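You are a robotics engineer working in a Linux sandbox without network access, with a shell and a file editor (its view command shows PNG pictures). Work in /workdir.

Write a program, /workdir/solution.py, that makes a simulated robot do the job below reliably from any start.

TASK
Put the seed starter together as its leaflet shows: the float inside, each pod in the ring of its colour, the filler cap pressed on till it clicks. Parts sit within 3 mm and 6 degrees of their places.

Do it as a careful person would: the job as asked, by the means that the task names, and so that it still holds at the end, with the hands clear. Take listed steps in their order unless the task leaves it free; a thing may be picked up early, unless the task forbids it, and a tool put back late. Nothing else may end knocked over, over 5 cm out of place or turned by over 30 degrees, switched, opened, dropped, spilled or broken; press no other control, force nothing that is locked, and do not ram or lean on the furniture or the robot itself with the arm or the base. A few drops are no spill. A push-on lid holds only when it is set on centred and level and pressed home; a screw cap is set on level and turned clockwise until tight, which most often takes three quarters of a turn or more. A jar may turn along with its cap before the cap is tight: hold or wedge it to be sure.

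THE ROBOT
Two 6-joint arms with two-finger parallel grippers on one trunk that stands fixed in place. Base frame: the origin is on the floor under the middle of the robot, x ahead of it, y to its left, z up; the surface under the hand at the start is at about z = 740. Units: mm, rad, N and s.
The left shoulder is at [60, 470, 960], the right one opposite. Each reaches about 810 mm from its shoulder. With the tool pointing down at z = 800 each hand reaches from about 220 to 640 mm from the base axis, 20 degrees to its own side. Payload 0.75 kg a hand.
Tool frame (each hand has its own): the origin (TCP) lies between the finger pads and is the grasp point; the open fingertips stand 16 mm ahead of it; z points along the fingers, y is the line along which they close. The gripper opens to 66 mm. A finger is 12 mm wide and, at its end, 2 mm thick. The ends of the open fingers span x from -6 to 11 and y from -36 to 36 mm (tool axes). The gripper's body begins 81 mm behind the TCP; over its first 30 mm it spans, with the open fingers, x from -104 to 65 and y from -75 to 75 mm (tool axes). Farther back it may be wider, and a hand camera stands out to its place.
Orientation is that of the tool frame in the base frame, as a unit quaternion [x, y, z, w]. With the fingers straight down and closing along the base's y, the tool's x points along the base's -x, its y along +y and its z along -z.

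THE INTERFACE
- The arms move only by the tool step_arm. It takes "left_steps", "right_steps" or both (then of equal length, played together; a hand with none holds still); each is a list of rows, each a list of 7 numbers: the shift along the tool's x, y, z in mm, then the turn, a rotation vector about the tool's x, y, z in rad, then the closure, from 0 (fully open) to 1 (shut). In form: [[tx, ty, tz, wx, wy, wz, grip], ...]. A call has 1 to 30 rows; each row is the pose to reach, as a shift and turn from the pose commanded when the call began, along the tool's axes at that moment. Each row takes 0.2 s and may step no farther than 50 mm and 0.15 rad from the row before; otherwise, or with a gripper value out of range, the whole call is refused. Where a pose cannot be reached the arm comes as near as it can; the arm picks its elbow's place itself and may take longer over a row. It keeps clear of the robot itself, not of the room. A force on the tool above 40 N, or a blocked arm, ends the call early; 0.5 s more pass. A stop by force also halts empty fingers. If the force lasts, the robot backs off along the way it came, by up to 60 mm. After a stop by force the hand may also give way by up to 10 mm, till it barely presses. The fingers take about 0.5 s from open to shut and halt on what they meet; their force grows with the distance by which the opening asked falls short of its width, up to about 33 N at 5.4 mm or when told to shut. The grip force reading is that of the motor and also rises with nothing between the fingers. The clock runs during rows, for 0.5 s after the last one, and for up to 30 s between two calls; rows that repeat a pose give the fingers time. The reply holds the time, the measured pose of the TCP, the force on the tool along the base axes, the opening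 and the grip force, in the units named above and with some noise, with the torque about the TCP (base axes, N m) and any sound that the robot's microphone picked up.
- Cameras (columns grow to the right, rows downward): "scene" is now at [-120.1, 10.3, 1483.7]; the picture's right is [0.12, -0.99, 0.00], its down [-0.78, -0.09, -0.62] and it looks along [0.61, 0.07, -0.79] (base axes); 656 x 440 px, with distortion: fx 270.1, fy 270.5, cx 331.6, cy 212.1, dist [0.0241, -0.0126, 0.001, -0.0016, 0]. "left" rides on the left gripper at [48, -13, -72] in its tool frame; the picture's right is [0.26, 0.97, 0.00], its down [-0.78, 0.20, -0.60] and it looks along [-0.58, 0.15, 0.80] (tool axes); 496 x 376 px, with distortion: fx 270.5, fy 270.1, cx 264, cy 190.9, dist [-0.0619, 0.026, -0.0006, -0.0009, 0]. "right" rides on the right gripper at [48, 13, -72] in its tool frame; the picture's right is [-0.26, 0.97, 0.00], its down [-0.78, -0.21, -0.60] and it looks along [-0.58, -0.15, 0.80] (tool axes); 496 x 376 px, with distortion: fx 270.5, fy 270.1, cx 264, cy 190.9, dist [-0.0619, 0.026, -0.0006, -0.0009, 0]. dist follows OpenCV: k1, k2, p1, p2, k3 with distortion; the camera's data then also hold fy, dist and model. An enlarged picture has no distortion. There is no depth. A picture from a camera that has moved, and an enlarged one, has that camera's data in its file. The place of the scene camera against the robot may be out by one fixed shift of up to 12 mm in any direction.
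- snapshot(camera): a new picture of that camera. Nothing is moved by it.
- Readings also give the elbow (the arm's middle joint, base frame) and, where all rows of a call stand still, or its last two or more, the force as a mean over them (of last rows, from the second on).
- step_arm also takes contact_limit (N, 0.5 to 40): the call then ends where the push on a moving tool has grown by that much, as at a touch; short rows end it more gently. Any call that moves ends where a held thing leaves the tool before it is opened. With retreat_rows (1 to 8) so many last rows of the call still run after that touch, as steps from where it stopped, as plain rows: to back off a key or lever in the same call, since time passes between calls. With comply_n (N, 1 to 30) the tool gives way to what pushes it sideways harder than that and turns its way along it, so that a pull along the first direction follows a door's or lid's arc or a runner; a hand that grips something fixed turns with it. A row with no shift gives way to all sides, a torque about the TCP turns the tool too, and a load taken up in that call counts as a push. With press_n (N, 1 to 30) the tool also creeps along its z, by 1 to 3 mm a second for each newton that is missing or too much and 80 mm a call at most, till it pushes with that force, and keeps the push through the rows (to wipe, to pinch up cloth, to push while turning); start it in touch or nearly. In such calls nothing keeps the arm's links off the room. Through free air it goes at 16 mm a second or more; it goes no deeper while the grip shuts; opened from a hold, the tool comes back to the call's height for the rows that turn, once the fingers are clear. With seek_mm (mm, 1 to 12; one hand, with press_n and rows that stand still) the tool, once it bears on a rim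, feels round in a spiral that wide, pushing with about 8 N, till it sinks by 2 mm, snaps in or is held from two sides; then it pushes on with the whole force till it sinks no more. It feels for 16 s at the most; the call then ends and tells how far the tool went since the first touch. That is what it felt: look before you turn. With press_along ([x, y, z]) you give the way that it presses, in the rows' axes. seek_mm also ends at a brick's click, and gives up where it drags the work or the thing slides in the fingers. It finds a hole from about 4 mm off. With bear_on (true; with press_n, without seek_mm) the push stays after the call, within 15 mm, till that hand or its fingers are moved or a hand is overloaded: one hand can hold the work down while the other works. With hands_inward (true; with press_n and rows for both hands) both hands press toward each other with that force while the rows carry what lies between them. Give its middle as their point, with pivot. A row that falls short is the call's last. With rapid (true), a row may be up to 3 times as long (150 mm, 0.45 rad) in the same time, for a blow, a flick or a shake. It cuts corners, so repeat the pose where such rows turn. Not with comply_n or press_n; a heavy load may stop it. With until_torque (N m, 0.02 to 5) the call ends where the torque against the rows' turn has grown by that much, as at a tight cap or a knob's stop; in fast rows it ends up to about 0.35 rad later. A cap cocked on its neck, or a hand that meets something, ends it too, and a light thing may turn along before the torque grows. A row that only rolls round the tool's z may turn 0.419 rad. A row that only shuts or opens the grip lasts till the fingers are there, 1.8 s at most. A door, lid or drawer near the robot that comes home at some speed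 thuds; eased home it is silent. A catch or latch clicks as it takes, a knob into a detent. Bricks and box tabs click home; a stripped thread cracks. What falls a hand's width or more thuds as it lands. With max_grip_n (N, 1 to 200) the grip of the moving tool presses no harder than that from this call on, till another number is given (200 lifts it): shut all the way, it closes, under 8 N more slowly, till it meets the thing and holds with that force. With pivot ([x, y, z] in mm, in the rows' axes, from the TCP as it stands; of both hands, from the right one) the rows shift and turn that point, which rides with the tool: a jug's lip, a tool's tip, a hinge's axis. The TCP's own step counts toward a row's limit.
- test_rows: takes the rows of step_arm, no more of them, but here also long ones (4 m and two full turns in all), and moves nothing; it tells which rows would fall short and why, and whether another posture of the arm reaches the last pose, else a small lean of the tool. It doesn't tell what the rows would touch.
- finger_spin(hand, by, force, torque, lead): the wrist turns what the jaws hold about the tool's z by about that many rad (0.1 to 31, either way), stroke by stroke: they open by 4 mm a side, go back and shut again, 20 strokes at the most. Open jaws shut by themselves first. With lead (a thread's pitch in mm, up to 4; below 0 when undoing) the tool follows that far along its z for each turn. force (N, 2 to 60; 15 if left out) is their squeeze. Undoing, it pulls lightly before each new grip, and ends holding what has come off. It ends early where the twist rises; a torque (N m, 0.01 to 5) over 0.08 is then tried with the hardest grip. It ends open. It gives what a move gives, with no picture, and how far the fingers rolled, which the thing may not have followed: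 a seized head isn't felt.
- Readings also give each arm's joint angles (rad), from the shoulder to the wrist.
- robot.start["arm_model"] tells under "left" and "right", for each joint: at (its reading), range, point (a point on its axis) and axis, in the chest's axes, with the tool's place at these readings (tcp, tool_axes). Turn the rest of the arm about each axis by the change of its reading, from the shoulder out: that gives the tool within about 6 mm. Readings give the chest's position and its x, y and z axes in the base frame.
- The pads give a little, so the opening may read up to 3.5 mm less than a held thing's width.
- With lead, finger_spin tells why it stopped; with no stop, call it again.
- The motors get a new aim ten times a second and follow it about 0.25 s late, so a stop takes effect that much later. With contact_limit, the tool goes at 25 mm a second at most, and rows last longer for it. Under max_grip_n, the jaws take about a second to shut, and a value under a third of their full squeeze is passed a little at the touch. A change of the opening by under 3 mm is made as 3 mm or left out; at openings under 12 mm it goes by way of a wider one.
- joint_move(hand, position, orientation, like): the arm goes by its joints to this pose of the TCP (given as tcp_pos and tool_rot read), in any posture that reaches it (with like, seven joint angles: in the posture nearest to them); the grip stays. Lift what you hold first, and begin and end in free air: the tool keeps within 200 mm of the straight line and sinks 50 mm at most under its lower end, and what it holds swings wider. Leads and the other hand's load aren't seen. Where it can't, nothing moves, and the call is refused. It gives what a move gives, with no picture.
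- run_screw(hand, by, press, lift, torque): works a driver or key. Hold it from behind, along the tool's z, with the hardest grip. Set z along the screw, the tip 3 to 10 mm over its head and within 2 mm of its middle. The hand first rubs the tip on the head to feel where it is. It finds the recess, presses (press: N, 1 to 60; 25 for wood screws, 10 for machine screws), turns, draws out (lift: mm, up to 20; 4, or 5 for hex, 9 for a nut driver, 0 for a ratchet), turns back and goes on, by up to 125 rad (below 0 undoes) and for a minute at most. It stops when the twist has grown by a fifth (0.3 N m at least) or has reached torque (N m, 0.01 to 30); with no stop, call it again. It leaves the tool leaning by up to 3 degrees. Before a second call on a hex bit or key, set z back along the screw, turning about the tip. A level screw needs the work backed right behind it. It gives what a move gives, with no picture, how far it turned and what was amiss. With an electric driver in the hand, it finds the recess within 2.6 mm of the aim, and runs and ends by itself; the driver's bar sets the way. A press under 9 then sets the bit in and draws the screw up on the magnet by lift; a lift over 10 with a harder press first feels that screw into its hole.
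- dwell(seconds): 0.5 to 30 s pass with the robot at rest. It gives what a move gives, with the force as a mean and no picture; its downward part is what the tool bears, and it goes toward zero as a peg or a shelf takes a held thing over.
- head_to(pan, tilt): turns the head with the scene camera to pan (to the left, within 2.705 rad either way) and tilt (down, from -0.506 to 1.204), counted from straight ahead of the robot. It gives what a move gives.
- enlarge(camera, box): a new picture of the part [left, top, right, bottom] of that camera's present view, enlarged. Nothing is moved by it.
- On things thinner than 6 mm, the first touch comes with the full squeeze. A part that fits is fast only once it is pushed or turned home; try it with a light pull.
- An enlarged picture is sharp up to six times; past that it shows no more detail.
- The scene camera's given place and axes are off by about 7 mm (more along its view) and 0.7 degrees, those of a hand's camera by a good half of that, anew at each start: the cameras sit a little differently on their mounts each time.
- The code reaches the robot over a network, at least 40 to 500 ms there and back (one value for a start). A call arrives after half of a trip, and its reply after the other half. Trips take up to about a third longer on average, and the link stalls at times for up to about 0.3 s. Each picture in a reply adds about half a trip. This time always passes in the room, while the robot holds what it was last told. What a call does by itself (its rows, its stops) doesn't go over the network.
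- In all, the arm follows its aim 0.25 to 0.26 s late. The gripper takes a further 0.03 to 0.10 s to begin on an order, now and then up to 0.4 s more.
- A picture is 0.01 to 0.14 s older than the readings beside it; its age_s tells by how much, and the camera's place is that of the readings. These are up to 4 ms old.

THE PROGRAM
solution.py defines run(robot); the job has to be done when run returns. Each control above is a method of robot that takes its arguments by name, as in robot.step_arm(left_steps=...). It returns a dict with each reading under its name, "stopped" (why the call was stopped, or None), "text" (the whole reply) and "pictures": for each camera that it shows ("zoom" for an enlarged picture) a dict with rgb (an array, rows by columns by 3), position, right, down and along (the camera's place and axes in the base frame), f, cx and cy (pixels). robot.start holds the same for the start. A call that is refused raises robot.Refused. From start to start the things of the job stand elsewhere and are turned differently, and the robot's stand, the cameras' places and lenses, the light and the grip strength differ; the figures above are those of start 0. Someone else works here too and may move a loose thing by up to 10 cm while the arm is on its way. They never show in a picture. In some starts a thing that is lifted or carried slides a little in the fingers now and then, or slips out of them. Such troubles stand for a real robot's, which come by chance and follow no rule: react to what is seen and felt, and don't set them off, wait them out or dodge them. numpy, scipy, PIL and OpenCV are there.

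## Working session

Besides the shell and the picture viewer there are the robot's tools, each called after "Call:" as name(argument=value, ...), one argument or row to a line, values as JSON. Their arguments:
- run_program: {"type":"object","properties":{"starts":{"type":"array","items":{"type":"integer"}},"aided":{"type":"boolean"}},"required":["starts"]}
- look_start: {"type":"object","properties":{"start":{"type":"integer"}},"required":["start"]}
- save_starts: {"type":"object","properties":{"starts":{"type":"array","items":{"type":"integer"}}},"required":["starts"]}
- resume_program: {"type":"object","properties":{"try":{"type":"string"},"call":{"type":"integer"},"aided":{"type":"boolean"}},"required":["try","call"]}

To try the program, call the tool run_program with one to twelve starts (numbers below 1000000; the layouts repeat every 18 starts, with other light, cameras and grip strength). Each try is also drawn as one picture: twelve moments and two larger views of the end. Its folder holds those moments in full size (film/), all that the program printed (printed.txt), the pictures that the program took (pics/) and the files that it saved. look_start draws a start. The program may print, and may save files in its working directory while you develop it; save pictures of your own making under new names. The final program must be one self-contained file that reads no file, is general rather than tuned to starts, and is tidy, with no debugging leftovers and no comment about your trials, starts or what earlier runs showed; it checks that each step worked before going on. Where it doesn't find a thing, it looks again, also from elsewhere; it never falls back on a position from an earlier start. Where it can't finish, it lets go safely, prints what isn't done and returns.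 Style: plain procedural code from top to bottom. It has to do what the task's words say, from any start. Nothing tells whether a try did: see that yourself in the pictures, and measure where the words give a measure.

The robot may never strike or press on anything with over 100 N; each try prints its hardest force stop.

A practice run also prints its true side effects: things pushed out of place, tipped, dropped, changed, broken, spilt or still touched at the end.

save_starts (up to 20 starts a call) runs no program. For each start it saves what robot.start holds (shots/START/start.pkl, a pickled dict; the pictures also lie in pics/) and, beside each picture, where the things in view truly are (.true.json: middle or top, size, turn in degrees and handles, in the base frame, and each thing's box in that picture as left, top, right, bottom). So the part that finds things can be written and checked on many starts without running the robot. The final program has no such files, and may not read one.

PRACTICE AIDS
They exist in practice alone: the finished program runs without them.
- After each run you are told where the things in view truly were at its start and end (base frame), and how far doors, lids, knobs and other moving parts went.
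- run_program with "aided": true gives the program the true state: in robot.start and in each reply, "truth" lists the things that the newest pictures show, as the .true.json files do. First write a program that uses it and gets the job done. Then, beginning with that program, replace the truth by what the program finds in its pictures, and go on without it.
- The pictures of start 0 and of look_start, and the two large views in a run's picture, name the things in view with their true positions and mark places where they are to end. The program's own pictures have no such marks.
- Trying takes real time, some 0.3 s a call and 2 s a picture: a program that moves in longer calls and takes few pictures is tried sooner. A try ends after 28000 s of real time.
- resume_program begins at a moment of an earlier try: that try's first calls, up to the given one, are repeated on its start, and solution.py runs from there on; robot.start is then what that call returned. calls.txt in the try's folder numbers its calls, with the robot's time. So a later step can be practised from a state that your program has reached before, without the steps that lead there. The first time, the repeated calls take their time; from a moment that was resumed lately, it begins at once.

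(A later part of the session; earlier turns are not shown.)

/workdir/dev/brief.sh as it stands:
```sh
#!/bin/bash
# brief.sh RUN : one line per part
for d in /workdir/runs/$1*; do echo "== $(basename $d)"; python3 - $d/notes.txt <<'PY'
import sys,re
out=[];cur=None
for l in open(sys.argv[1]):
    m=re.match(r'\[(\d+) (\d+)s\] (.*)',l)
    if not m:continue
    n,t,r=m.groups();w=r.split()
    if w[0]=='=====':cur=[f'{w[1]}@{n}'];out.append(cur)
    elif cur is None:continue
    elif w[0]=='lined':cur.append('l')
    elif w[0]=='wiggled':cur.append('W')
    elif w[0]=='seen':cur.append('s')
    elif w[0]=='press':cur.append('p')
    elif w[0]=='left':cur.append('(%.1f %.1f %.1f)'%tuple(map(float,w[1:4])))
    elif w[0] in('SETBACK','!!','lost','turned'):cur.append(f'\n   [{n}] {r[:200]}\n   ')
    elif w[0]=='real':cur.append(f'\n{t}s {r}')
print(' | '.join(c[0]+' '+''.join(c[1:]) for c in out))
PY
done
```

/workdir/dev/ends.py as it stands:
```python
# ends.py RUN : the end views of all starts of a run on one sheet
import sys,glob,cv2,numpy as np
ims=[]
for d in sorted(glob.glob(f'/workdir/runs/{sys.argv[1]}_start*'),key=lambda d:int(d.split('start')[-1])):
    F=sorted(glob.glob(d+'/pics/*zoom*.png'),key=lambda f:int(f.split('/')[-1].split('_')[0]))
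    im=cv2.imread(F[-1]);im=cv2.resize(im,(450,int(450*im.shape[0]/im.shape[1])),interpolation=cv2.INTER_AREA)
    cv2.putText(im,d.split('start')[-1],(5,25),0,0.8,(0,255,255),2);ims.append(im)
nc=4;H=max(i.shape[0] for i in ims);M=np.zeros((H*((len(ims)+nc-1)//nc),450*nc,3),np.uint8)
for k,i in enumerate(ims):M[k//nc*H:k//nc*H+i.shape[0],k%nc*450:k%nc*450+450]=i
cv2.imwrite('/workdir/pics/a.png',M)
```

Call:
run_program(
  starts=[99,100,101,102,103,104,105,106,107,108,109,110],
)

```text
start 99: the program ran to its end; ended at 999 s after 729 calls; force stops 0; side effects: none; picture: runs/036_start99/film.png
truly, at the start (base frame, mm): seed starter tank middle [584.0, 16.0, 782.0], turned -90.0 degrees; level float middle [510.0, -440.0, 790.0], turned -86.0 degrees; grow deck middle [488.0, 351.0, 754.0], turned -92.0 degrees; red seed pod middle [658.0, -277.0, 785.0], turned -92.0 degrees; pod dome middle [407.0, -87.0, 755.0], turned -120.0 degrees; blue seed pod middle [588.0, -343.0, 785.0], turned -92.0 degrees; pod dome middle [336.0, -261.0, 755.0], turned -93.0 degrees; yellow seed pod middle [660.0, -209.0, 785.0], turned -92.0 degrees; pod dome middle [400.0, -333.0, 755.0], turned -66.0 degrees; yellow seed pod middle [590.0, -275.0, 785.0], turned -92.0 degrees; pod dome middle [458.0, -184.0, 755.0], turned -118.0 degrees; red seed pod middle [592.0, -207.0, 785.0], turned -92.0 degrees; pod dome middle [490.0, -271.0, 755.0], turned -93.0 degrees; blue seed pod middle [656.0, -345.0, 785.0], turned -92.0 degrees; pod dome middle [500.0, -336.0, 755.0], turned -75.0 degrees; lamp post middle [640.0, -409.0, 847.0], turned -92.0 degrees
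truly, at the end (base frame, mm): seed starter tank middle [333.0, 14.0, 782.0], turned -89.0 degrees; level float middle [357.0, -87.0, 798.0], turned 135.0 degrees; grow deck middle [314.0, 14.0, 831.0], turned -89.0 degrees; red seed pod middle [271.0, 51.0, 816.0], turned -48.0 degrees; pod dome middle [354.0, 52.0, 852.0], turned 132.0 degrees; blue seed pod middle [355.0, 52.0, 816.0], turned 12.0 degrees; pod dome middle [354.0, 117.0, 851.0], turned -131.0 degrees; yellow seed pod middle [357.0, -14.0, 815.0], turned -117.0 degrees; pod dome middle [270.0, 117.0, 851.0], turned -75.0 degrees; yellow seed pod middle [269.0, 116.0, 815.0], turned -108.0 degrees; pod dome middle [272.0, -16.0, 852.0], turned -44.0 degrees; red seed pod middle [354.0, 117.0, 815.0], turned -100.0 degrees; pod dome middle [356.0, -14.0, 851.0], turned -20.0 degrees; blue seed pod middle [272.0, -16.0, 816.0], turned -25.0 degrees; pod dome middle [271.0, 51.0, 852.0], turned -93.0 degrees; lamp post middle [416.0, 16.0, 883.0], turned -89.0 degrees
Done.

start 100: the program ran to its end; ended at 744 s after 682 calls; force stops 0; side effects: none; picture: runs/036_start100/film.png
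truly, at the start (base frame, mm): seed starter tank middle [511.0, 21.0, 782.0], turned -100.0 degrees; level float middle [439.0, -340.0, 790.0], turned -98.0 degrees; grow deck middle [402.0, 353.0, 754.0], turned -79.0 degrees; red seed pod middle [658.0, -275.0, 785.0], turned -87.0 degrees; pod dome middle [433.0, -196.0, 755.0], turned -103.0 degrees; blue seed pod middle [593.0, -346.0, 785.0], turned -87.0 degrees; pod dome middle [353.0, -268.0, 755.0], turned -62.0 degrees; yellow seed pod middle [655.0, -207.0, 785.0], turned -87.0 degrees; pod dome middle [456.0, -276.0, 755.0], turned -91.0 degrees; yellow seed pod middle [590.0, -278.0, 785.0], turned -87.0 degrees; pod dome middle [504.0, -187.0, 755.0], turned -78.0 degrees; red seed pod middle [587.0, -211.0, 785.0], turned -87.0 degrees; pod dome middle [518.0, -261.0, 755.0], turned -90.0 degrees; blue seed pod middle [661.0, -343.0, 785.0], turned -87.0 degrees; pod dome middle [508.0, -358.0, 755.0], turned -88.0 degrees; lamp post middle [650.0, -408.0, 847.0], turned -87.0 degrees
truly, at the end (base frame, mm): seed starter tank middle [338.0, 18.0, 782.0], turned -89.0 degrees; level float middle [360.0, -82.0, 798.0], turned -127.0 degrees; grow deck middle [318.0, 17.0, 831.0], turned -89.0 degrees; red seed pod middle [275.0, 53.0, 816.0], turned -49.0 degrees; pod dome middle [275.0, 53.0, 852.0], turned -152.0 degrees; blue seed pod middle [360.0, 53.0, 816.0], turned -19.0 degrees; pod dome middle [359.0, 119.0, 851.0], turned 29.0 degrees; yellow seed pod middle [361.0, -12.0, 815.0], turned 21.0 degrees; pod dome middle [276.0, 119.0, 851.0], turned 20.0 degrees; yellow seed pod middle [275.0, 120.0, 815.0], turned -10.0 degrees; pod dome middle [277.0, -12.0, 852.0], turned -47.0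 degrees; red seed pod middle [359.0, 120.0, 815.0], turned -19.0 degrees; pod dome middle [360.0, -13.0, 851.0], turned -40.0 degrees; blue seed pod middle [276.0, -13.0, 816.0], turned -28.0 degrees; pod dome middle [360.0, 53.0, 852.0], turned 23.0 degrees; lamp post middle [421.0, 18.0, 883.0], turned -89.0 degrees
Done.

start 101: the program ran to its end; ended at 864 s after 682 calls; force stops 0; side effects: none; picture: runs/036_start101/film.png
truly, at the start (base frame, mm): seed starter tank middle [529.0, 19.0, 782.0], turned -83.0 degrees; level float middle [376.0, -407.0, 790.0], turned -115.0 degrees; grow deck middle [421.0, 380.0, 754.0], turned -84.0 degrees; red seed pod middle [660.0, -281.0, 785.0], turned -85.0 degrees; pod dome middle [387.0, -186.0, 755.0], turned -94.0 degrees; blue seed pod middle [598.0, -355.0, 785.0], turned -85.0 degrees; pod dome middle [375.0, -269.0, 755.0], turned -76.0 degrees; yellow seed pod middle [654.0, -213.0, 785.0], turned -85.0 degrees; pod dome middle [457.0, -211.0, 755.0], turned -88.0 degrees; yellow seed pod middle [592.0, -287.0, 785.0], turned -85.0 degrees; pod dome middle [518.0, -177.0, 755.0], turned -87.0 degrees; red seed pod middle [587.0, -219.0, 785.0], turned -85.0 degrees; pod dome middle [501.0, -275.0, 755.0], turned -88.0 degrees; blue seed pod middle [666.0, -349.0, 785.0], turned -85.0 degrees; pod dome middle [510.0, -347.0, 755.0], turned -87.0 degrees; lamp post middle [657.0, -414.0, 847.0], turned -85.0 degrees
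truly, at the end (base frame, mm): seed starter tank middle [341.0, 32.0, 782.0], turned -87.0 degrees; level float middle [366.0, -67.0, 798.0], turned 119.0 degrees; grow deck middle [322.0, 31.0, 831.0], turned -87.0 degrees; red seed pod middle [277.0, 65.0, 816.0], turned -47.0 degrees; pod dome middle [274.0, 130.0, 851.0], turned -145.0 degrees; blue seed pod middle [362.0, 69.0, 816.0], turned 24.0 degrees; pod dome middle [358.0, 135.0, 851.0], turned 16.0 degrees; yellow seed pod middle [365.0, 4.0, 815.0], turned 5.0 degrees; pod dome middle [277.0, 64.0, 852.0], turned -25.0 degrees; yellow seed pod middle [275.0, 131.0, 815.0], turned 8.0 degrees; pod dome middle [281.0, 0.0, 852.0], turned -44.0 degrees; red seed pod middle [358.0, 135.0, 815.0], turned -15.0 degrees; pod dome middle [364.0, 3.0, 851.0], turned -25.0 degrees; blue seed pod middle [281.0, -1.0, 816.0], turned -26.0 degrees; pod dome middle [363.0, 69.0, 852.0], turned 18.0 degrees; lamp post middle [424.0, 36.0, 883.0], turned -87.0 degrees
Setback: a move of the right arm fell short: stopped in row 4 (right hand): the held thing left the tool; the commanded pose is now the measured one
Done.

start 102: the program ran to its end; ended at 911 s after 696 calls; force stops 0; side effects: none; picture: runs/036_start102/film.png
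truly, at the start (base frame, mm): seed starter tank middle [577.0, 22.0, 782.0], turned -86.0 degrees; level float middle [533.0, -360.0, 790.0], turned -59.0 degrees; grow deck middle [389.0, 352.0, 754.0], turned -91.0 degrees; red seed pod middle [668.0, -276.0, 785.0], turned -87.0 degrees; pod dome middle [421.0, -112.0, 755.0], turned -78.0 degrees; blue seed pod middle [604.0, -348.0, 785.0], turned -87.0 degrees; pod dome middle [332.0, -205.0, 755.0], turned -66.0 degrees; yellow seed pod middle [664.0, -208.0, 785.0], turned -87.0 degrees; pod dome middle [455.0, -312.0, 755.0], turned -96.0 degrees; yellow seed pod middle [600.0, -280.0, 785.0], turned -87.0 degrees; pod dome middle [517.0, -183.0, 755.0], turned -59.0 degrees; red seed pod middle [596.0, -212.0, 785.0], turned -87.0 degrees; pod dome middle [437.0, -209.0, 755.0], turned -74.0 degrees; blue seed pod middle [672.0, -344.0, 785.0], turned -87.0 degrees; pod dome middle [523.0, -288.0, 755.0], turned -73.0 degrees; lamp post middle [661.0, -409.0, 847.0], turned -87.0 degrees
truly, at the end (base frame, mm): seed starter tank middle [350.0, 16.0, 782.0], turned -89.0 degrees; level float middle [372.0, -84.0, 798.0], turned 23.0 degrees; grow deck middle [331.0, 15.0, 831.0], turned -90.0 degrees; red seed pod middle [288.0, 51.0, 816.0], turned -51.0 degrees; pod dome middle [372.0, 118.0, 851.0], turned -56.0 degrees; blue seed pod middle [372.0, 52.0, 816.0], turned -29.0 degrees; pod dome middle [287.0, 118.0, 851.0], turned -104.0 degrees; yellow seed pod middle [373.0, -13.0, 815.0], turned -109.0 degrees; pod dome middle [372.0, 51.0, 852.0], turned 5.0 degrees; yellow seed pod middle [288.0, 117.0, 815.0], turned -40.0 degrees; pod dome middle [289.0, -14.0, 852.0], turned -38.0 degrees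; red seed pod middle [373.0, 118.0, 815.0], turned -29.0 degrees; pod dome middle [288.0, 52.0, 852.0], turned -93.0 degrees; blue seed pod middle [289.0, -14.0, 816.0], turned -59.0 degrees; pod dome middle [373.0, -13.0, 851.0], turned -32.0 degrees; lamp post middle [433.0, 15.0, 883.0], turned -89.0 degrees
Done.

start 103: the program ran to its end; ended at 947 s after 710 calls; force stops 0; side effects: none; picture: runs/036_start103/film.png
truly, at the start (base frame, mm): seed starter tank middle [568.0, 14.0, 782.0], turned -83.0 degrees; level float middle [440.0, -362.0, 790.0], turned -70.0 degrees; grow deck middle [401.0, 349.0, 754.0], turned -104.0 degrees; red seed pod middle [667.0, -308.0, 785.0], turned -94.0 degrees; pod dome middle [382.0, -174.0, 755.0], turned -94.0 degrees; blue seed pod middle [595.0, -371.0, 785.0], turned -94.0 degrees; pod dome middle [455.0, -266.0, 755.0], turned -101.0 degrees; yellow seed pod middle [672.0, -240.0, 785.0], turned -94.0 degrees; pod dome middle [324.0, -280.0, 755.0], turned -81.0 degrees; yellow seed pod middle [599.0, -303.0, 785.0], turned -94.0 degrees; pod dome middle [506.0, -190.0, 755.0], turned -93.0 degrees; red seed pod middle [604.0, -235.0, 785.0], turned -94.0 degrees; pod dome middle [521.0, -258.0, 755.0], turned -100.0 degrees; blue seed pod middle [662.0, -376.0, 785.0], turned -94.0 degrees; pod dome middle [520.0, -339.0, 755.0], turned -99.0 degrees; lamp post middle [644.0, -439.0, 847.0], turned -94.0 degrees
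truly, at the end (base frame, mm): seed starter tank middle [343.0, 20.0, 782.0], turned -89.0 degrees; level float middle [366.0, -80.0, 798.0], turned -147.0 degrees; grow deck middle [323.0, 20.0, 831.0], turned -88.0 degrees; red seed pod middle [280.0, 57.0, 816.0], turned -48.0 degrees; pod dome middle [364.0, 59.0, 852.0], turned -102.0 degrees; blue seed pod middle [364.0, 58.0, 816.0], turned 13.0 degrees; pod dome middle [278.0, 122.0, 851.0], turned 11.0 degrees; yellow seed pod middle [366.0, -7.0, 815.0], turned 22.0 degrees; pod dome middle [363.0, 124.0, 851.0], turned 31.0 degrees; yellow seed pod middle [278.0, 122.0, 815.0], turned -11.0 degrees; pod dome middle [282.0, -9.0, 852.0], turned -62.0 degrees; red seed pod middle [362.0, 124.0, 815.0], turned -28.0 degrees; pod dome middle [367.0, -8.0, 851.0], turned -34.0 degrees; blue seed pod middle [282.0, -10.0, 816.0], turned -30.0 degrees; pod dome middle [279.0, 56.0, 852.0], turned -17.0 degrees; lamp post middle [426.0, 22.0, 883.0], turned -89.0 degrees
Setback: the dome is not where it was
Setback: a move of the right arm fell short: stopped in row 4 (right hand): the held thing left the tool; the commanded pose is now the measured one
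Done.

start 104: the program ran to its end; ended at 844 s after 734 calls; force stops 0; side effects: none; picture: runs/036_start104/film.png
truly, at the start (base frame, mm): seed starter tank middle [568.0, 30.0, 782.0], turned -93.0 degrees; level float middle [540.0, -376.0, 790.0], turned -95.0 degrees; grow deck middle [456.0, 343.0, 754.0], turned -85.0 degrees; red seed pod middle [676.0, -253.0, 785.0], turned -90.0 degrees; pod dome middle [409.0, -126.0, 755.0], turned -58.0 degrees; blue seed pod middle [608.0, -320.0, 785.0], turned -90.0 degrees; pod dome middle [360.0, -214.0, 755.0], turned -92.0 degrees; yellow seed pod middle [676.0, -185.0, 785.0], turned -90.0 degrees; pod dome middle [333.0, -316.0, 755.0], turned -62.0 degrees; yellow seed pod middle [608.0, -252.0, 785.0], turned -90.0 degrees; pod dome middle [479.0, -163.0, 755.0], turned -92.0 degrees; red seed pod middle [608.0, -184.0, 785.0], turned -90.0 degrees; pod dome middle [507.0, -263.0, 755.0], turned -66.0 degrees; blue seed pod middle [676.0, -321.0, 785.0], turned -90.0 degrees; pod dome middle [434.0, -341.0, 755.0], turned -68.0 degrees; lamp post middle [661.0, -385.0, 847.0], turned -90.0 degrees
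truly, at the end (base frame, mm): seed starter tank middle [341.0, 21.0, 782.0], turned -88.0 degrees; level float middle [365.0, -78.0, 798.0], turned -64.0 degrees; grow deck middle [321.0, 20.0, 831.0], turned -88.0 degrees; red seed pod middle [277.0, 55.0, 816.0], turned -59.0 degrees; pod dome middle [277.0, 55.0, 852.0], turned -16.0 degrees; blue seed pod middle [361.0, 58.0, 816.0], turned -28.0 degrees; pod dome middle [275.0, 122.0, 851.0], turned -130.0 degrees; yellow seed pod middle [364.0, -8.0, 815.0], turned 22.0 degrees; pod dome middle [360.0, 124.0, 851.0], turned 40.0 degrees; yellow seed pod middle [275.0, 121.0, 815.0], turned -38.0 degrees; pod dome middle [279.0, -11.0, 852.0], turned -61.0 degrees; red seed pod middle [360.0, 124.0, 815.0], turned -28.0 degrees; pod dome middle [364.0, -8.0, 851.0], turned -14.0 degrees; blue seed pod middle [279.0, -11.0, 816.0], turned -36.0 degrees; pod dome middle [362.0, 57.0, 852.0], turned 34.0 degrees; lamp post middle [424.0, 22.0, 883.0], turned -88.0 degrees
Done.

start 105: the program ran to its end; ended at 1031 s after 664 calls; force stops 0; side effects: none; picture: runs/036_start105/film.png
truly, at the start (base frame, mm): seed starter tank middle [530.0, 15.0, 782.0], turned -89.0 degrees; level float middle [506.0, -431.0, 790.0], turned -71.0 degrees; grow deck middle [359.0, 337.0, 754.0], turned -74.0 degrees; red seed pod middle [671.0, -299.0, 785.0], turned -88.0 degrees; pod dome middle [454.0, -194.0, 755.0], turned -100.0 degrees; blue seed pod middle [606.0, -370.0, 785.0], turned -88.0 degrees; pod dome middle [388.0, -217.0, 755.0], turned -76.0 degrees; yellow seed pod middle [669.0, -232.0, 785.0], turned -88.0 degrees; pod dome middle [393.0, -298.0, 755.0], turned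 -117.0 degrees; yellow seed pod middle [603.0, -302.0, 785.0], turned -88.0 degrees; pod dome middle [520.0, -177.0, 755.0], turned -80.0 degrees; red seed pod middle [601.0, -234.0, 785.0], turned -88.0 degrees; pod dome middle [517.0, -269.0, 755.0], turned -99.0 degrees; blue seed pod middle [674.0, -367.0, 785.0], turned -88.0 degrees; pod dome middle [520.0, -347.0, 755.0], turned -122.0 degrees; lamp post middle [662.0, -432.0, 847.0], turned -88.0 degrees
truly, at the end (base frame, mm): seed starter tank middle [341.0, 28.0, 782.0], turned -88.0 degrees; level float middle [365.0, -71.0, 798.0], turned 60.0 degrees; grow deck middle [321.0, 27.0, 831.0], turned -88.0 degrees; red seed pod middle [278.0, 62.0, 816.0], turned -51.0 degrees; pod dome middle [279.0, 62.0, 852.0], turned -148.0 degrees; blue seed pod middle [363.0, 66.0, 816.0], turned -25.0 degrees; pod dome middle [276.0, 128.0, 851.0], turned -108.0 degrees; yellow seed pod middle [364.0, -1.0, 815.0], turned 13.0 degrees; pod dome middle [361.0, 132.0, 851.0], turned -158.0 degrees; yellow seed pod middle [276.0, 128.0, 815.0], turned -48.0 degrees; pod dome middle [281.0, -3.0, 852.0], turned -47.0 degrees; red seed pod middle [361.0, 132.0, 815.0], turned -24.0 degrees; pod dome middle [363.0, -2.0, 851.0], turned -44.0 degrees; blue seed pod middle [281.0, -4.0, 816.0], turned -49.0 degrees; pod dome middle [363.0, 66.0, 852.0], turned -12.0 degrees; lamp post middle [425.0, 30.0, 883.0], turned -88.0 degrees
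Done.

start 106: the program ran to its end; ended at 786 s after 697 calls; force stops 0; side effects: none; picture: runs/036_start106/film.png
truly, at the start (base frame, mm): seed starter tank middle [530.0, 26.0, 782.0], turned -91.0 degrees; level float middle [425.0, -362.0, 790.0], turned -70.0 degrees; grow deck middle [402.0, 334.0, 754.0], turned -88.0 degrees; red seed pod middle [670.0, -299.0, 785.0], turned -94.0 degrees; pod dome middle [367.0, -163.0, 755.0], turned -122.0 degrees; blue seed pod middle [597.0, -363.0, 785.0], turned -94.0 degrees; pod dome middle [407.0, -265.0, 755.0], turned -93.0 degrees; yellow seed pod middle [674.0, -231.0, 785.0], turned -94.0 degrees; pod dome middle [335.0, -319.0, 755.0], turned -94.0 degrees; yellow seed pod middle [602.0, -295.0, 785.0], turned -94.0 degrees; pod dome middle [477.0, -195.0, 755.0], turned -99.0 degrees; red seed pod middle [606.0, -227.0, 785.0], turned -94.0 degrees; pod dome middle [514.0, -268.0, 755.0], turned -90.0 degrees; blue seed pod middle [665.0, -367.0, 785.0], turned -94.0 degrees; pod dome middle [490.0, -341.0, 755.0], turned -66.0 degrees; lamp post middle [647.0, -430.0, 847.0], turned -94.0 degrees
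truly, at the end (base frame, mm): seed starter tank middle [342.0, 31.0, 782.0], turned -89.0 degrees; level float middle [367.0, -69.0, 798.0], turned 103.0 degrees; grow deck middle [323.0, 30.0, 831.0], turned -89.0 degrees; red seed pod middle [281.0, 67.0, 816.0], turned -37.0 degrees; pod dome middle [364.0, 67.0, 852.0], turned -168.0 degrees; blue seed pod middle [364.0, 67.0, 816.0], turned 8.0 degrees; pod dome middle [279.0, 133.0, 851.0], turned -45.0 degrees; yellow seed pod middle [366.0, 3.0, 815.0], turned -97.0 degrees; pod dome middle [364.0, 134.0, 851.0], turned -157.0 degrees; yellow seed pod middle [279.0, 133.0, 815.0], turned -3.0 degrees; pod dome middle [283.0, 0.0, 852.0], turned 1.0 degrees; red seed pod middle [364.0, 134.0, 815.0], turned -37.0 degrees; pod dome middle [366.0, 3.0, 851.0], turned -44.0 degrees; blue seed pod middle [283.0, 0.0, 816.0], turned -47.0 degrees; pod dome middle [281.0, 68.0, 852.0], turned 25.0 degrees; lamp post middle [425.0, 33.0, 883.0], turned -88.0 degrees
Setback: the dome does not sit right
Done.

start 107: the program ran to its end; ended at 996 s after 845 calls; force stops 0; side effects: none; picture: runs/036_start107/film.png
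truly, at the start (base frame, mm): seed starter tank middle [528.0, 16.0, 782.0], turned -95.0 degrees; level float middle [507.0, -451.0, 790.0], turned -77.0 degrees; grow deck middle [382.0, 343.0, 754.0], turned -92.0 degrees; red seed pod middle [666.0, -293.0, 785.0], turned -90.0 degrees; pod dome middle [347.0, -62.0, 755.0], turned -81.0 degrees; blue seed pod middle [598.0, -361.0, 785.0], turned -90.0 degrees; pod dome middle [390.0, -200.0, 755.0], turned -98.0 degrees; yellow seed pod middle [667.0, -225.0, 785.0], turned -90.0 degrees; pod dome middle [453.0, -330.0, 755.0], turned -82.0 degrees; yellow seed pod middle [598.0, -293.0, 785.0], turned -90.0 degrees; pod dome middle [507.0, -176.0, 755.0], turned -86.0 degrees; red seed pod middle [599.0, -225.0, 785.0], turned -90.0 degrees; pod dome middle [519.0, -250.0, 755.0], turned -65.0 degrees; blue seed pod middle [666.0, -361.0, 785.0], turned -90.0 degrees; pod dome middle [518.0, -352.0, 755.0], turned -88.0 degrees; lamp post middle [651.0, -425.0, 847.0], turned -90.0 degrees
truly, at the end (base frame, mm): seed starter tank middle [337.0, 22.0, 782.0], turned -89.0 degrees; level float middle [360.0, -77.0, 798.0], turned 146.0 degrees; grow deck middle [317.0, 21.0, 831.0], turned -88.0 degrees; red seed pod middle [274.0, 56.0, 816.0], turned -47.0 degrees; pod dome middle [276.0, -11.0, 852.0], turned -123.0 degrees; blue seed pod middle [358.0, 59.0, 816.0], turned -17.0 degrees; pod dome middle [272.0, 122.0, 851.0], turned -136.0 degrees; yellow seed pod middle [360.0, -7.0, 815.0], turned 23.0 degrees; pod dome middle [358.0, 125.0, 851.0], turned 30.0 degrees; yellow seed pod middle [273.0, 122.0, 815.0], turned -9.0 degrees; pod dome middle [360.0, -7.0, 851.0], turned -35.0 degrees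; red seed pod middle [357.0, 125.0, 815.0], turned -31.0 degrees; pod dome middle [273.0, 56.0, 852.0], turned 16.0 degrees; blue seed pod middle [276.0, -10.0, 816.0], turned -34.0 degrees; pod dome middle [357.0, 59.0, 852.0], turned -106.0 degrees; lamp post middle [420.0, 24.0, 883.0], turned -88.0 degrees
Setback: a move of the right arm fell short: stopped in row 4 (right hand): the held thing left the tool; the commanded pose is now the measured one
Setback: a move of the right arm fell short: stopped in row 4 (right hand): the held thing left the tool; the commanded pose is now the measured one
Setback: the dome does not sit right
Setback: the dome has swung in the fingers
Setback: the dome is not where it was
Done.

start 108: the program ran to its end; ended at 1072 s after 706 calls; force stops 0; side effects: none; picture: runs/036_start108/film.png
truly, at the start (base frame, mm): seed starter tank middle [515.0, 39.0, 782.0], turned -92.0 degrees; level float middle [514.0, -439.0, 790.0], turned -103.0 degrees; grow deck middle [448.0, 371.0, 754.0], turned -72.0 degrees; red seed pod middle [667.0, -244.0, 785.0], turned -94.0 degrees; pod dome middle [453.0, -148.0, 755.0], turned -92.0 degrees; blue seed pod middle [594.0, -306.0, 785.0], turned -94.0 degrees; pod dome middle [423.0, -213.0, 755.0], turned -98.0 degrees; yellow seed pod middle [672.0, -176.0, 785.0], turned -94.0 degrees; pod dome middle [452.0, -328.0, 755.0], turned -94.0 degrees; yellow seed pod middle [599.0, -238.0, 785.0], turned -94.0 degrees; pod dome middle [518.0, -185.0, 755.0], turned -90.0 degrees; red seed pod middle [604.0, -171.0, 785.0], turned -94.0 degrees; pod dome middle [495.0, -252.0, 755.0], turned -86.0 degrees; blue seed pod middle [662.0, -311.0, 785.0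], turned -94.0 degrees; pod dome middle [520.0, -348.0, 755.0], turned -89.0 degrees; lamp post middle [643.0, -374.0, 847.0], turned -94.0 degrees
truly, at the end (base frame, mm): seed starter tank middle [332.0, 20.0, 782.0], turned -88.0 degrees; level float middle [355.0, -80.0, 798.0], turned -61.0 degrees; grow deck middle [313.0, 19.0, 831.0], turned -89.0 degrees; red seed pod middle [269.0, 55.0, 816.0], turned -51.0 degrees; pod dome middle [353.0, 123.0, 851.0], turned 79.0 degrees; blue seed pod middle [354.0, 57.0, 816.0], turned -19.0 degrees; pod dome middle [354.0, 56.0, 852.0], turned -136.0 degrees; yellow seed pod middle [355.0, -9.0, 815.0], turned -122.0 degrees; pod dome middle [268.0, 120.0, 851.0], turned 26.0 degrees; yellow seed pod middle [268.0, 120.0, 815.0], turned -48.0 degrees; pod dome middle [271.0, -11.0, 852.0], turned -88.0 degrees; red seed pod middle [353.0, 123.0, 815.0], turned -28.0 degrees; pod dome middle [354.0, -9.0, 851.0], turned -35.0 degrees; blue seed pod middle [270.0, -11.0, 816.0], turned -48.0 degrees; pod dome middle [269.0, 55.0, 852.0], turned 21.0 degrees; lamp post middle [415.0, 22.0, 883.0], turned -88.0 degrees
Setback: a move of the left arm fell short: stopped in row 7 (left hand): the held thing left the tool; the commanded pose is now the measured one
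Done.

start 109: the program ran to its end; ended at 1037 s after 694 calls; force stops 0; side effects: none; picture: runs/036_start109/film.png
truly, at the start (base frame, mm): seed starter tank middle [552.0, 34.0, 782.0], turned -89.0 degrees; level float middle [510.0, -457.0, 790.0], turned -108.0 degrees; grow deck middle [408.0, 348.0, 754.0], turned -86.0 degrees; red seed pod middle [668.0, -297.0, 785.0], turned -94.0 degrees; pod dome middle [384.0, -75.0, 755.0], turned -77.0 degrees; blue seed pod middle [595.0, -360.0, 785.0], turned -94.0 degrees; pod dome middle [333.0, -238.0, 755.0], turned -54.0 degrees; yellow seed pod middle [672.0, -229.0, 785.0], turned -94.0 degrees; pod dome middle [429.0, -339.0, 755.0], turned -79.0 degrees; yellow seed pod middle [600.0, -292.0, 785.0], turned -94.0 degrees; pod dome middle [424.0, -193.0, 755.0], turned -111.0 degrees; red seed pod middle [605.0, -224.0, 785.0], turned -94.0 degrees; pod dome middle [515.0, -268.0, 755.0], turned -94.0 degrees; blue seed pod middle [663.0, -365.0, 785.0], turned -94.0 degrees; pod dome middle [508.0, -338.0, 755.0], turned -89.0 degrees; lamp post middle [644.0, -427.0, 847.0], turned -94.0 degrees
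truly, at the end (base frame, mm): seed starter tank middle [325.0, 29.0, 782.0], turned -88.0 degrees; level float middle [350.0, -70.0, 798.0], turned 124.0 degrees; grow deck middle [305.0, 28.0, 831.0], turned -88.0 degrees; red seed pod middle [261.0, 62.0, 816.0], turned -57.0 degrees; pod dome middle [263.0, -2.0, 852.0], turned -14.0 degrees; blue seed pod middle [345.0, 66.0, 816.0], turned -18.0 degrees; pod dome middle [343.0, 131.0, 851.0], turned -103.0 degrees; yellow seed pod middle [347.0, 0.0, 815.0], turned 10.0 degrees; pod dome middle [259.0, 128.0, 851.0], turned -98.0 degrees; yellow seed pod middle [260.0, 128.0, 815.0], turned -48.0 degrees; pod dome middle [344.0, 66.0, 852.0], turned -160.0 degrees; red seed pod middle [343.0, 132.0, 815.0], turned -28.0 degrees; pod dome middle [347.0, 1.0, 851.0], turned -50.0 degrees; blue seed pod middle [264.0, -2.0, 816.0], turned -47.0 degrees; pod dome middle [261.0, 62.0, 852.0], turned -86.0 degrees; lamp post middle [408.0, 31.0, 883.0], turned -88.0 degrees
Done.

start 110: the program ran to its end; ended at 806 s after 702 calls; force stops 0; side effects: none; picture: runs/036_start110/film.png
truly, at the start (base frame, mm): seed starter tank middle [531.0, 20.0, 782.0], turned -94.0 degrees; level float middle [459.0, -356.0, 790.0], turned -73.0 degrees; grow deck middle [467.0, 386.0, 754.0], turned -88.0 degrees; red seed pod middle [676.0, -254.0, 785.0], turned -90.0 degrees; pod dome middle [440.0, -172.0, 755.0], turned -81.0 degrees; blue seed pod middle [608.0, -321.0, 785.0], turned -90.0 degrees; pod dome middle [349.0, -248.0, 755.0], turned -82.0 degrees; yellow seed pod middle [677.0, -186.0, 785.0], turned -90.0 degrees; pod dome middle [360.0, -343.0, 755.0], turned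 -69.0 degrees; yellow seed pod middle [608.0, -253.0, 785.0], turned -90.0 degrees; pod dome middle [511.0, -199.0, 755.0], turned -84.0 degrees; red seed pod middle [609.0, -185.0, 785.0], turned -90.0 degrees; pod dome middle [468.0, -265.0, 755.0], turned -75.0 degrees; blue seed pod middle [676.0, -322.0, 785.0], turned -90.0 degrees; pod dome middle [535.0, -351.0, 755.0], turned -118.0 degrees; lamp post middle [661.0, -385.0, 847.0], turned -90.0 degrees
truly, at the end (base frame, mm): seed starter tank middle [340.0, 21.0, 782.0], turned -88.0 degrees; level float middle [364.0, -79.0, 798.0], turned 138.0 degrees; grow deck middle [320.0, 20.0, 831.0], turned -88.0 degrees; red seed pod middle [276.0, 56.0, 816.0], turned -57.0 degrees; pod dome middle [276.0, 56.0, 852.0], turned -111.0 degrees; blue seed pod middle [361.0, 57.0, 816.0], turned -18.0 degrees; pod dome middle [275.0, 121.0, 851.0], turned -111.0 degrees; yellow seed pod middle [363.0, -8.0, 815.0], turned 10.0 degrees; pod dome middle [358.0, 123.0, 851.0], turned 43.0 degrees; yellow seed pod middle [275.0, 122.0, 815.0], turned -49.0 degrees; pod dome middle [277.0, -11.0, 852.0], turned -82.0 degrees; red seed pod middle [358.0, 123.0, 815.0], turned -28.0 degrees; pod dome middle [361.0, 57.0, 852.0], turned -104.0 degrees; blue seed pod middle [278.0, -11.0, 816.0], turned -37.0 degrees; pod dome middle [363.0, -7.0, 851.0], turned -136.0 degrees; lamp post middle [423.0, 23.0, 883.0], turned -88.0 degrees
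Setback: the dome is not where it was
Done.
```

```bash
cd /workdir; dev/brief.sh 036 | sed -e 's/pod@[0-9]* ls([^)]*) | //g; s/dome@[0-9]* ls([^)]*) | //g' | grep -v '^ *$' | grep -v "heard: snap" | cut -c1-260; python3 dev/ends.py 036
```

```text
== 036_start100
float@20  | float@54 ls(0.8 0.4 0.4) | deck@85 ls(0.8 0.1 0.3) | cap@122 ls
   p(0.3 -0.3 0.6) | post@574 lls(1.9 -0.2 0.4) | lamp@621 llls(0.3 0.7 1.7)
742s real 1075.20 cpu 125.87
== 036_start101
float@20  | float@53 ls(1.9 1.3 0.4) | deck@89 ls(0.7 0.1 0.3) | cap@125 lWsp
   p(0.2 -0.0 0.7) | pod@202 
   [212] !! step_arm stopped in row 4 (right hand): the held thing left the tool; the commanded pose is now the measured one (stopped in row 4 (right hand): the held thing left the tool; the commanded pose is 
   [212] SETBACK a move of the right arm fell short: stopped in row 4 (right hand): the held thing left the tool; the commanded pose is now the measured one
    | post@595 ls(0.3 0.0 0.2) | lamp@638 ls(0.5 1.0 1.5)
861s real 1172.38 cpu 123.41
== 036_start102
float@20  | float@56  | float@77 llls(0.3 0.2 0.5) | deck@120 lss(0.2 0.1 0.3) | cap@159 ls
   p(0.3 0.1 0.6) | post@602 ls(0.2 0.0 0.3) | lamp@647 ls(0.3 -0.8 1.5)
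907s real 1233.18 cpu 134.19
== 036_start103
float@20 
   [36] SETBACK the dome is not where it was
   [43] lost dome 0.01
    | float@43  | float@65 ls(1.4 0.5 0.3) | deck@101 lWs(1.1 0.2 0.2) | cap@138 lWsp
   p(0.2 0.3 0.6) | pod@348 
   [357] !! step_arm stopped in row 4 (right hand): the held thing left the tool; the commanded pose is now the measured one (stopped in row 4 (right hand): the held thing left the tool; the commanded pose is 
   [357] SETBACK a move of the right arm fell short: stopped in row 4 (right hand): the held thing left the tool; the commanded pose is now the measured one
    | dome@537 lls(1.7 -0.5 0.7) | post@615 ls(0.7 -0.1 0.2) | lamp@659 ls(0.2 1.5 1.5)
943s real 1208.41 cpu 133.38
== 036_start104
float@20  | float@56  | float@74 ls(1.1 0.9 0.4) | deck@105 ls(0.5 0.2 0.2) | cap@144 lsp
   p(0.2 0.1 0.5) | dome@491 llls(2.0 -0.3 0.6) | dome@537 lls(1.5 -0.3 1.6) | dome@580 lls(1.1 -0.5 0.8) | post@621 lWlls(0.6 -0.3 0.4) | lamp@689 ls(0.2 1.2 1.7)
842s real 1182.64 cpu 138.22
== 036_start105
float@20  | float@53 ls(0.4 0.5 0.4) | deck@85 ls(0.6 0.2 0.3) | cap@117 lWs
   p(0.5 0.1 0.2) | post@572 ls(0.6 -0.2 0.3) | lamp@617 ls(1.0 1.1 1.5)
1025s real 1276.01 cpu 115.65
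== 036_start106
float@20  | float@55 ls(0.6 0.1 0.3) | deck@89 ls(0.4 0.1 0.2) | cap@121 lsp
   p(0.1 0.1 0.9) | dome@356 lls(1.6 -0.9 1.5) | dome@399 ls(6.2 -1.9 8.6)
   [426] SETBACK the dome does not sit right
    | dome@538 lls(1.1 -0.2 0.9) | post@609 ls(0.5 0.1 0.3) | lamp@651 ls(0.7 0.8 1.3)
784s real 1175.39 cpu 147.57
== 036_start107
float@20  | float@57  | float@75 ls(1.2 1.3 0.5) | deck@110 ls(0.6 0.3 0.2) | cap@145 ls
   p(0.1 0.1 0.9) | dome@382 
   [393] !! step_arm stopped in row 4 (right hand): the held thing left the tool; the commanded pose is now the measured one (stopped in row 4 (right hand): the held thing left the tool; the commanded pose is 
   [393] SETBACK a move of the right arm fell short: stopped in row 4 (right hand): the held thing left the tool; the commanded pose is now the measured one
    | dome@403 
   [413] !! step_arm stopped in row 4 (right hand): the held thing left the tool; the commanded pose is now the measured one (stopped in row 4 (right hand): the held thing left the tool; the commanded pose is 
   [413] SETBACK a move of the right arm fell short: stopped in row 4 (right hand): the held thing left the tool; the commanded pose is now the measured one
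    | dome@423 lls(4.2 0.0 1.9)
   [458] SETBACK the dome does not sit right
    | dome@465 lss
   [489] SETBACK the dome has swung in the fingers
   [497] lost from its seat red pod 0.38 nan
    | dome@497  | dome@590 lls(1.5 -0.9 1.6) | dome@663 
   [667] SETBACK the dome is not where it was
   [674] lost dome 0.00
    | post@751 ls(1.4 0.2 1.2) | lamp@799 lls(0.2 1.0 1.6)
994s real 1335.32 cpu 147.87
== 036_start108
float@20  | float@59  | float@78 ls(0.9 0.2 0.2) | deck@109 
   [122] !! step_arm stopped in row 7 (left hand): the held thing left the tool; the commanded pose is now the measured one (heard: thud stopped in row 7 (left hand): the held thing left the tool; the commande
   [122] SETBACK a move of the left arm fell short: stopped in row 7 (left hand): the held thing left the tool; the commanded pose is now the measured one
    | deck@132 ls(0.1 0.2 0.1) | cap@170 lsp
   p(0.3 0.1 0.7) | post@619 ls(0.4 0.6 0.7) | lamp@664 ls(1.3 0.0 1.7)
1066s real 1308.60 cpu 124.29
== 036_start109
float@20  | float@56  | float@75 ls(0.4 1.5 0.3) | deck@108 ls(0.9 0.1 0.4) | cap@144 lsp
   p(0.3 -0.2 0.6) | dome@450 lls(1.7 -1.4 0.9) | dome@527 lls(1.5 -0.1 0.5) | post@603 ls(0.7 0.1 1.2) | lamp@650 ls(0.3 1.4 2.0)
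1032s real 1314.85 cpu 133.97
== 036_start110
float@20  | float@52 lls(0.7 0.9 0.4) | deck@94 ls(0.6 0.2 0.4) | cap@132 lWs
   p(0.5 -0.2 0.3) | pod@178 lls(0.9 -0.3 0.4) | dome@561 
   [565] SETBACK the dome is not where it was
   [572] lost dome 0.01
    | post@607 lsss(1.3 0.4 0.3) | lamp@660 ls(1.1 0.7 1.9)
804s real 1203.88 cpu 148.08
== 036_start99
float@20  | float@56  | float@75 ls(1.3 1.7 0.7) | deck@112 ls(0.2 0.1 0.3) | cap@146 lWs
   (0.2 -0.0 0.6) | dome@420 lllls(0.1 0.1 1.2) | dome@465 lls(1.9 -0.7 0.4) | dome@544 lllls(1.4 -0.4 1.6) | post@626 llls(0.3 0.9 0.5) | lamp@684 ls(1.1 -0.8 1.1)
995s real 1299.12 cpu 148.73
```

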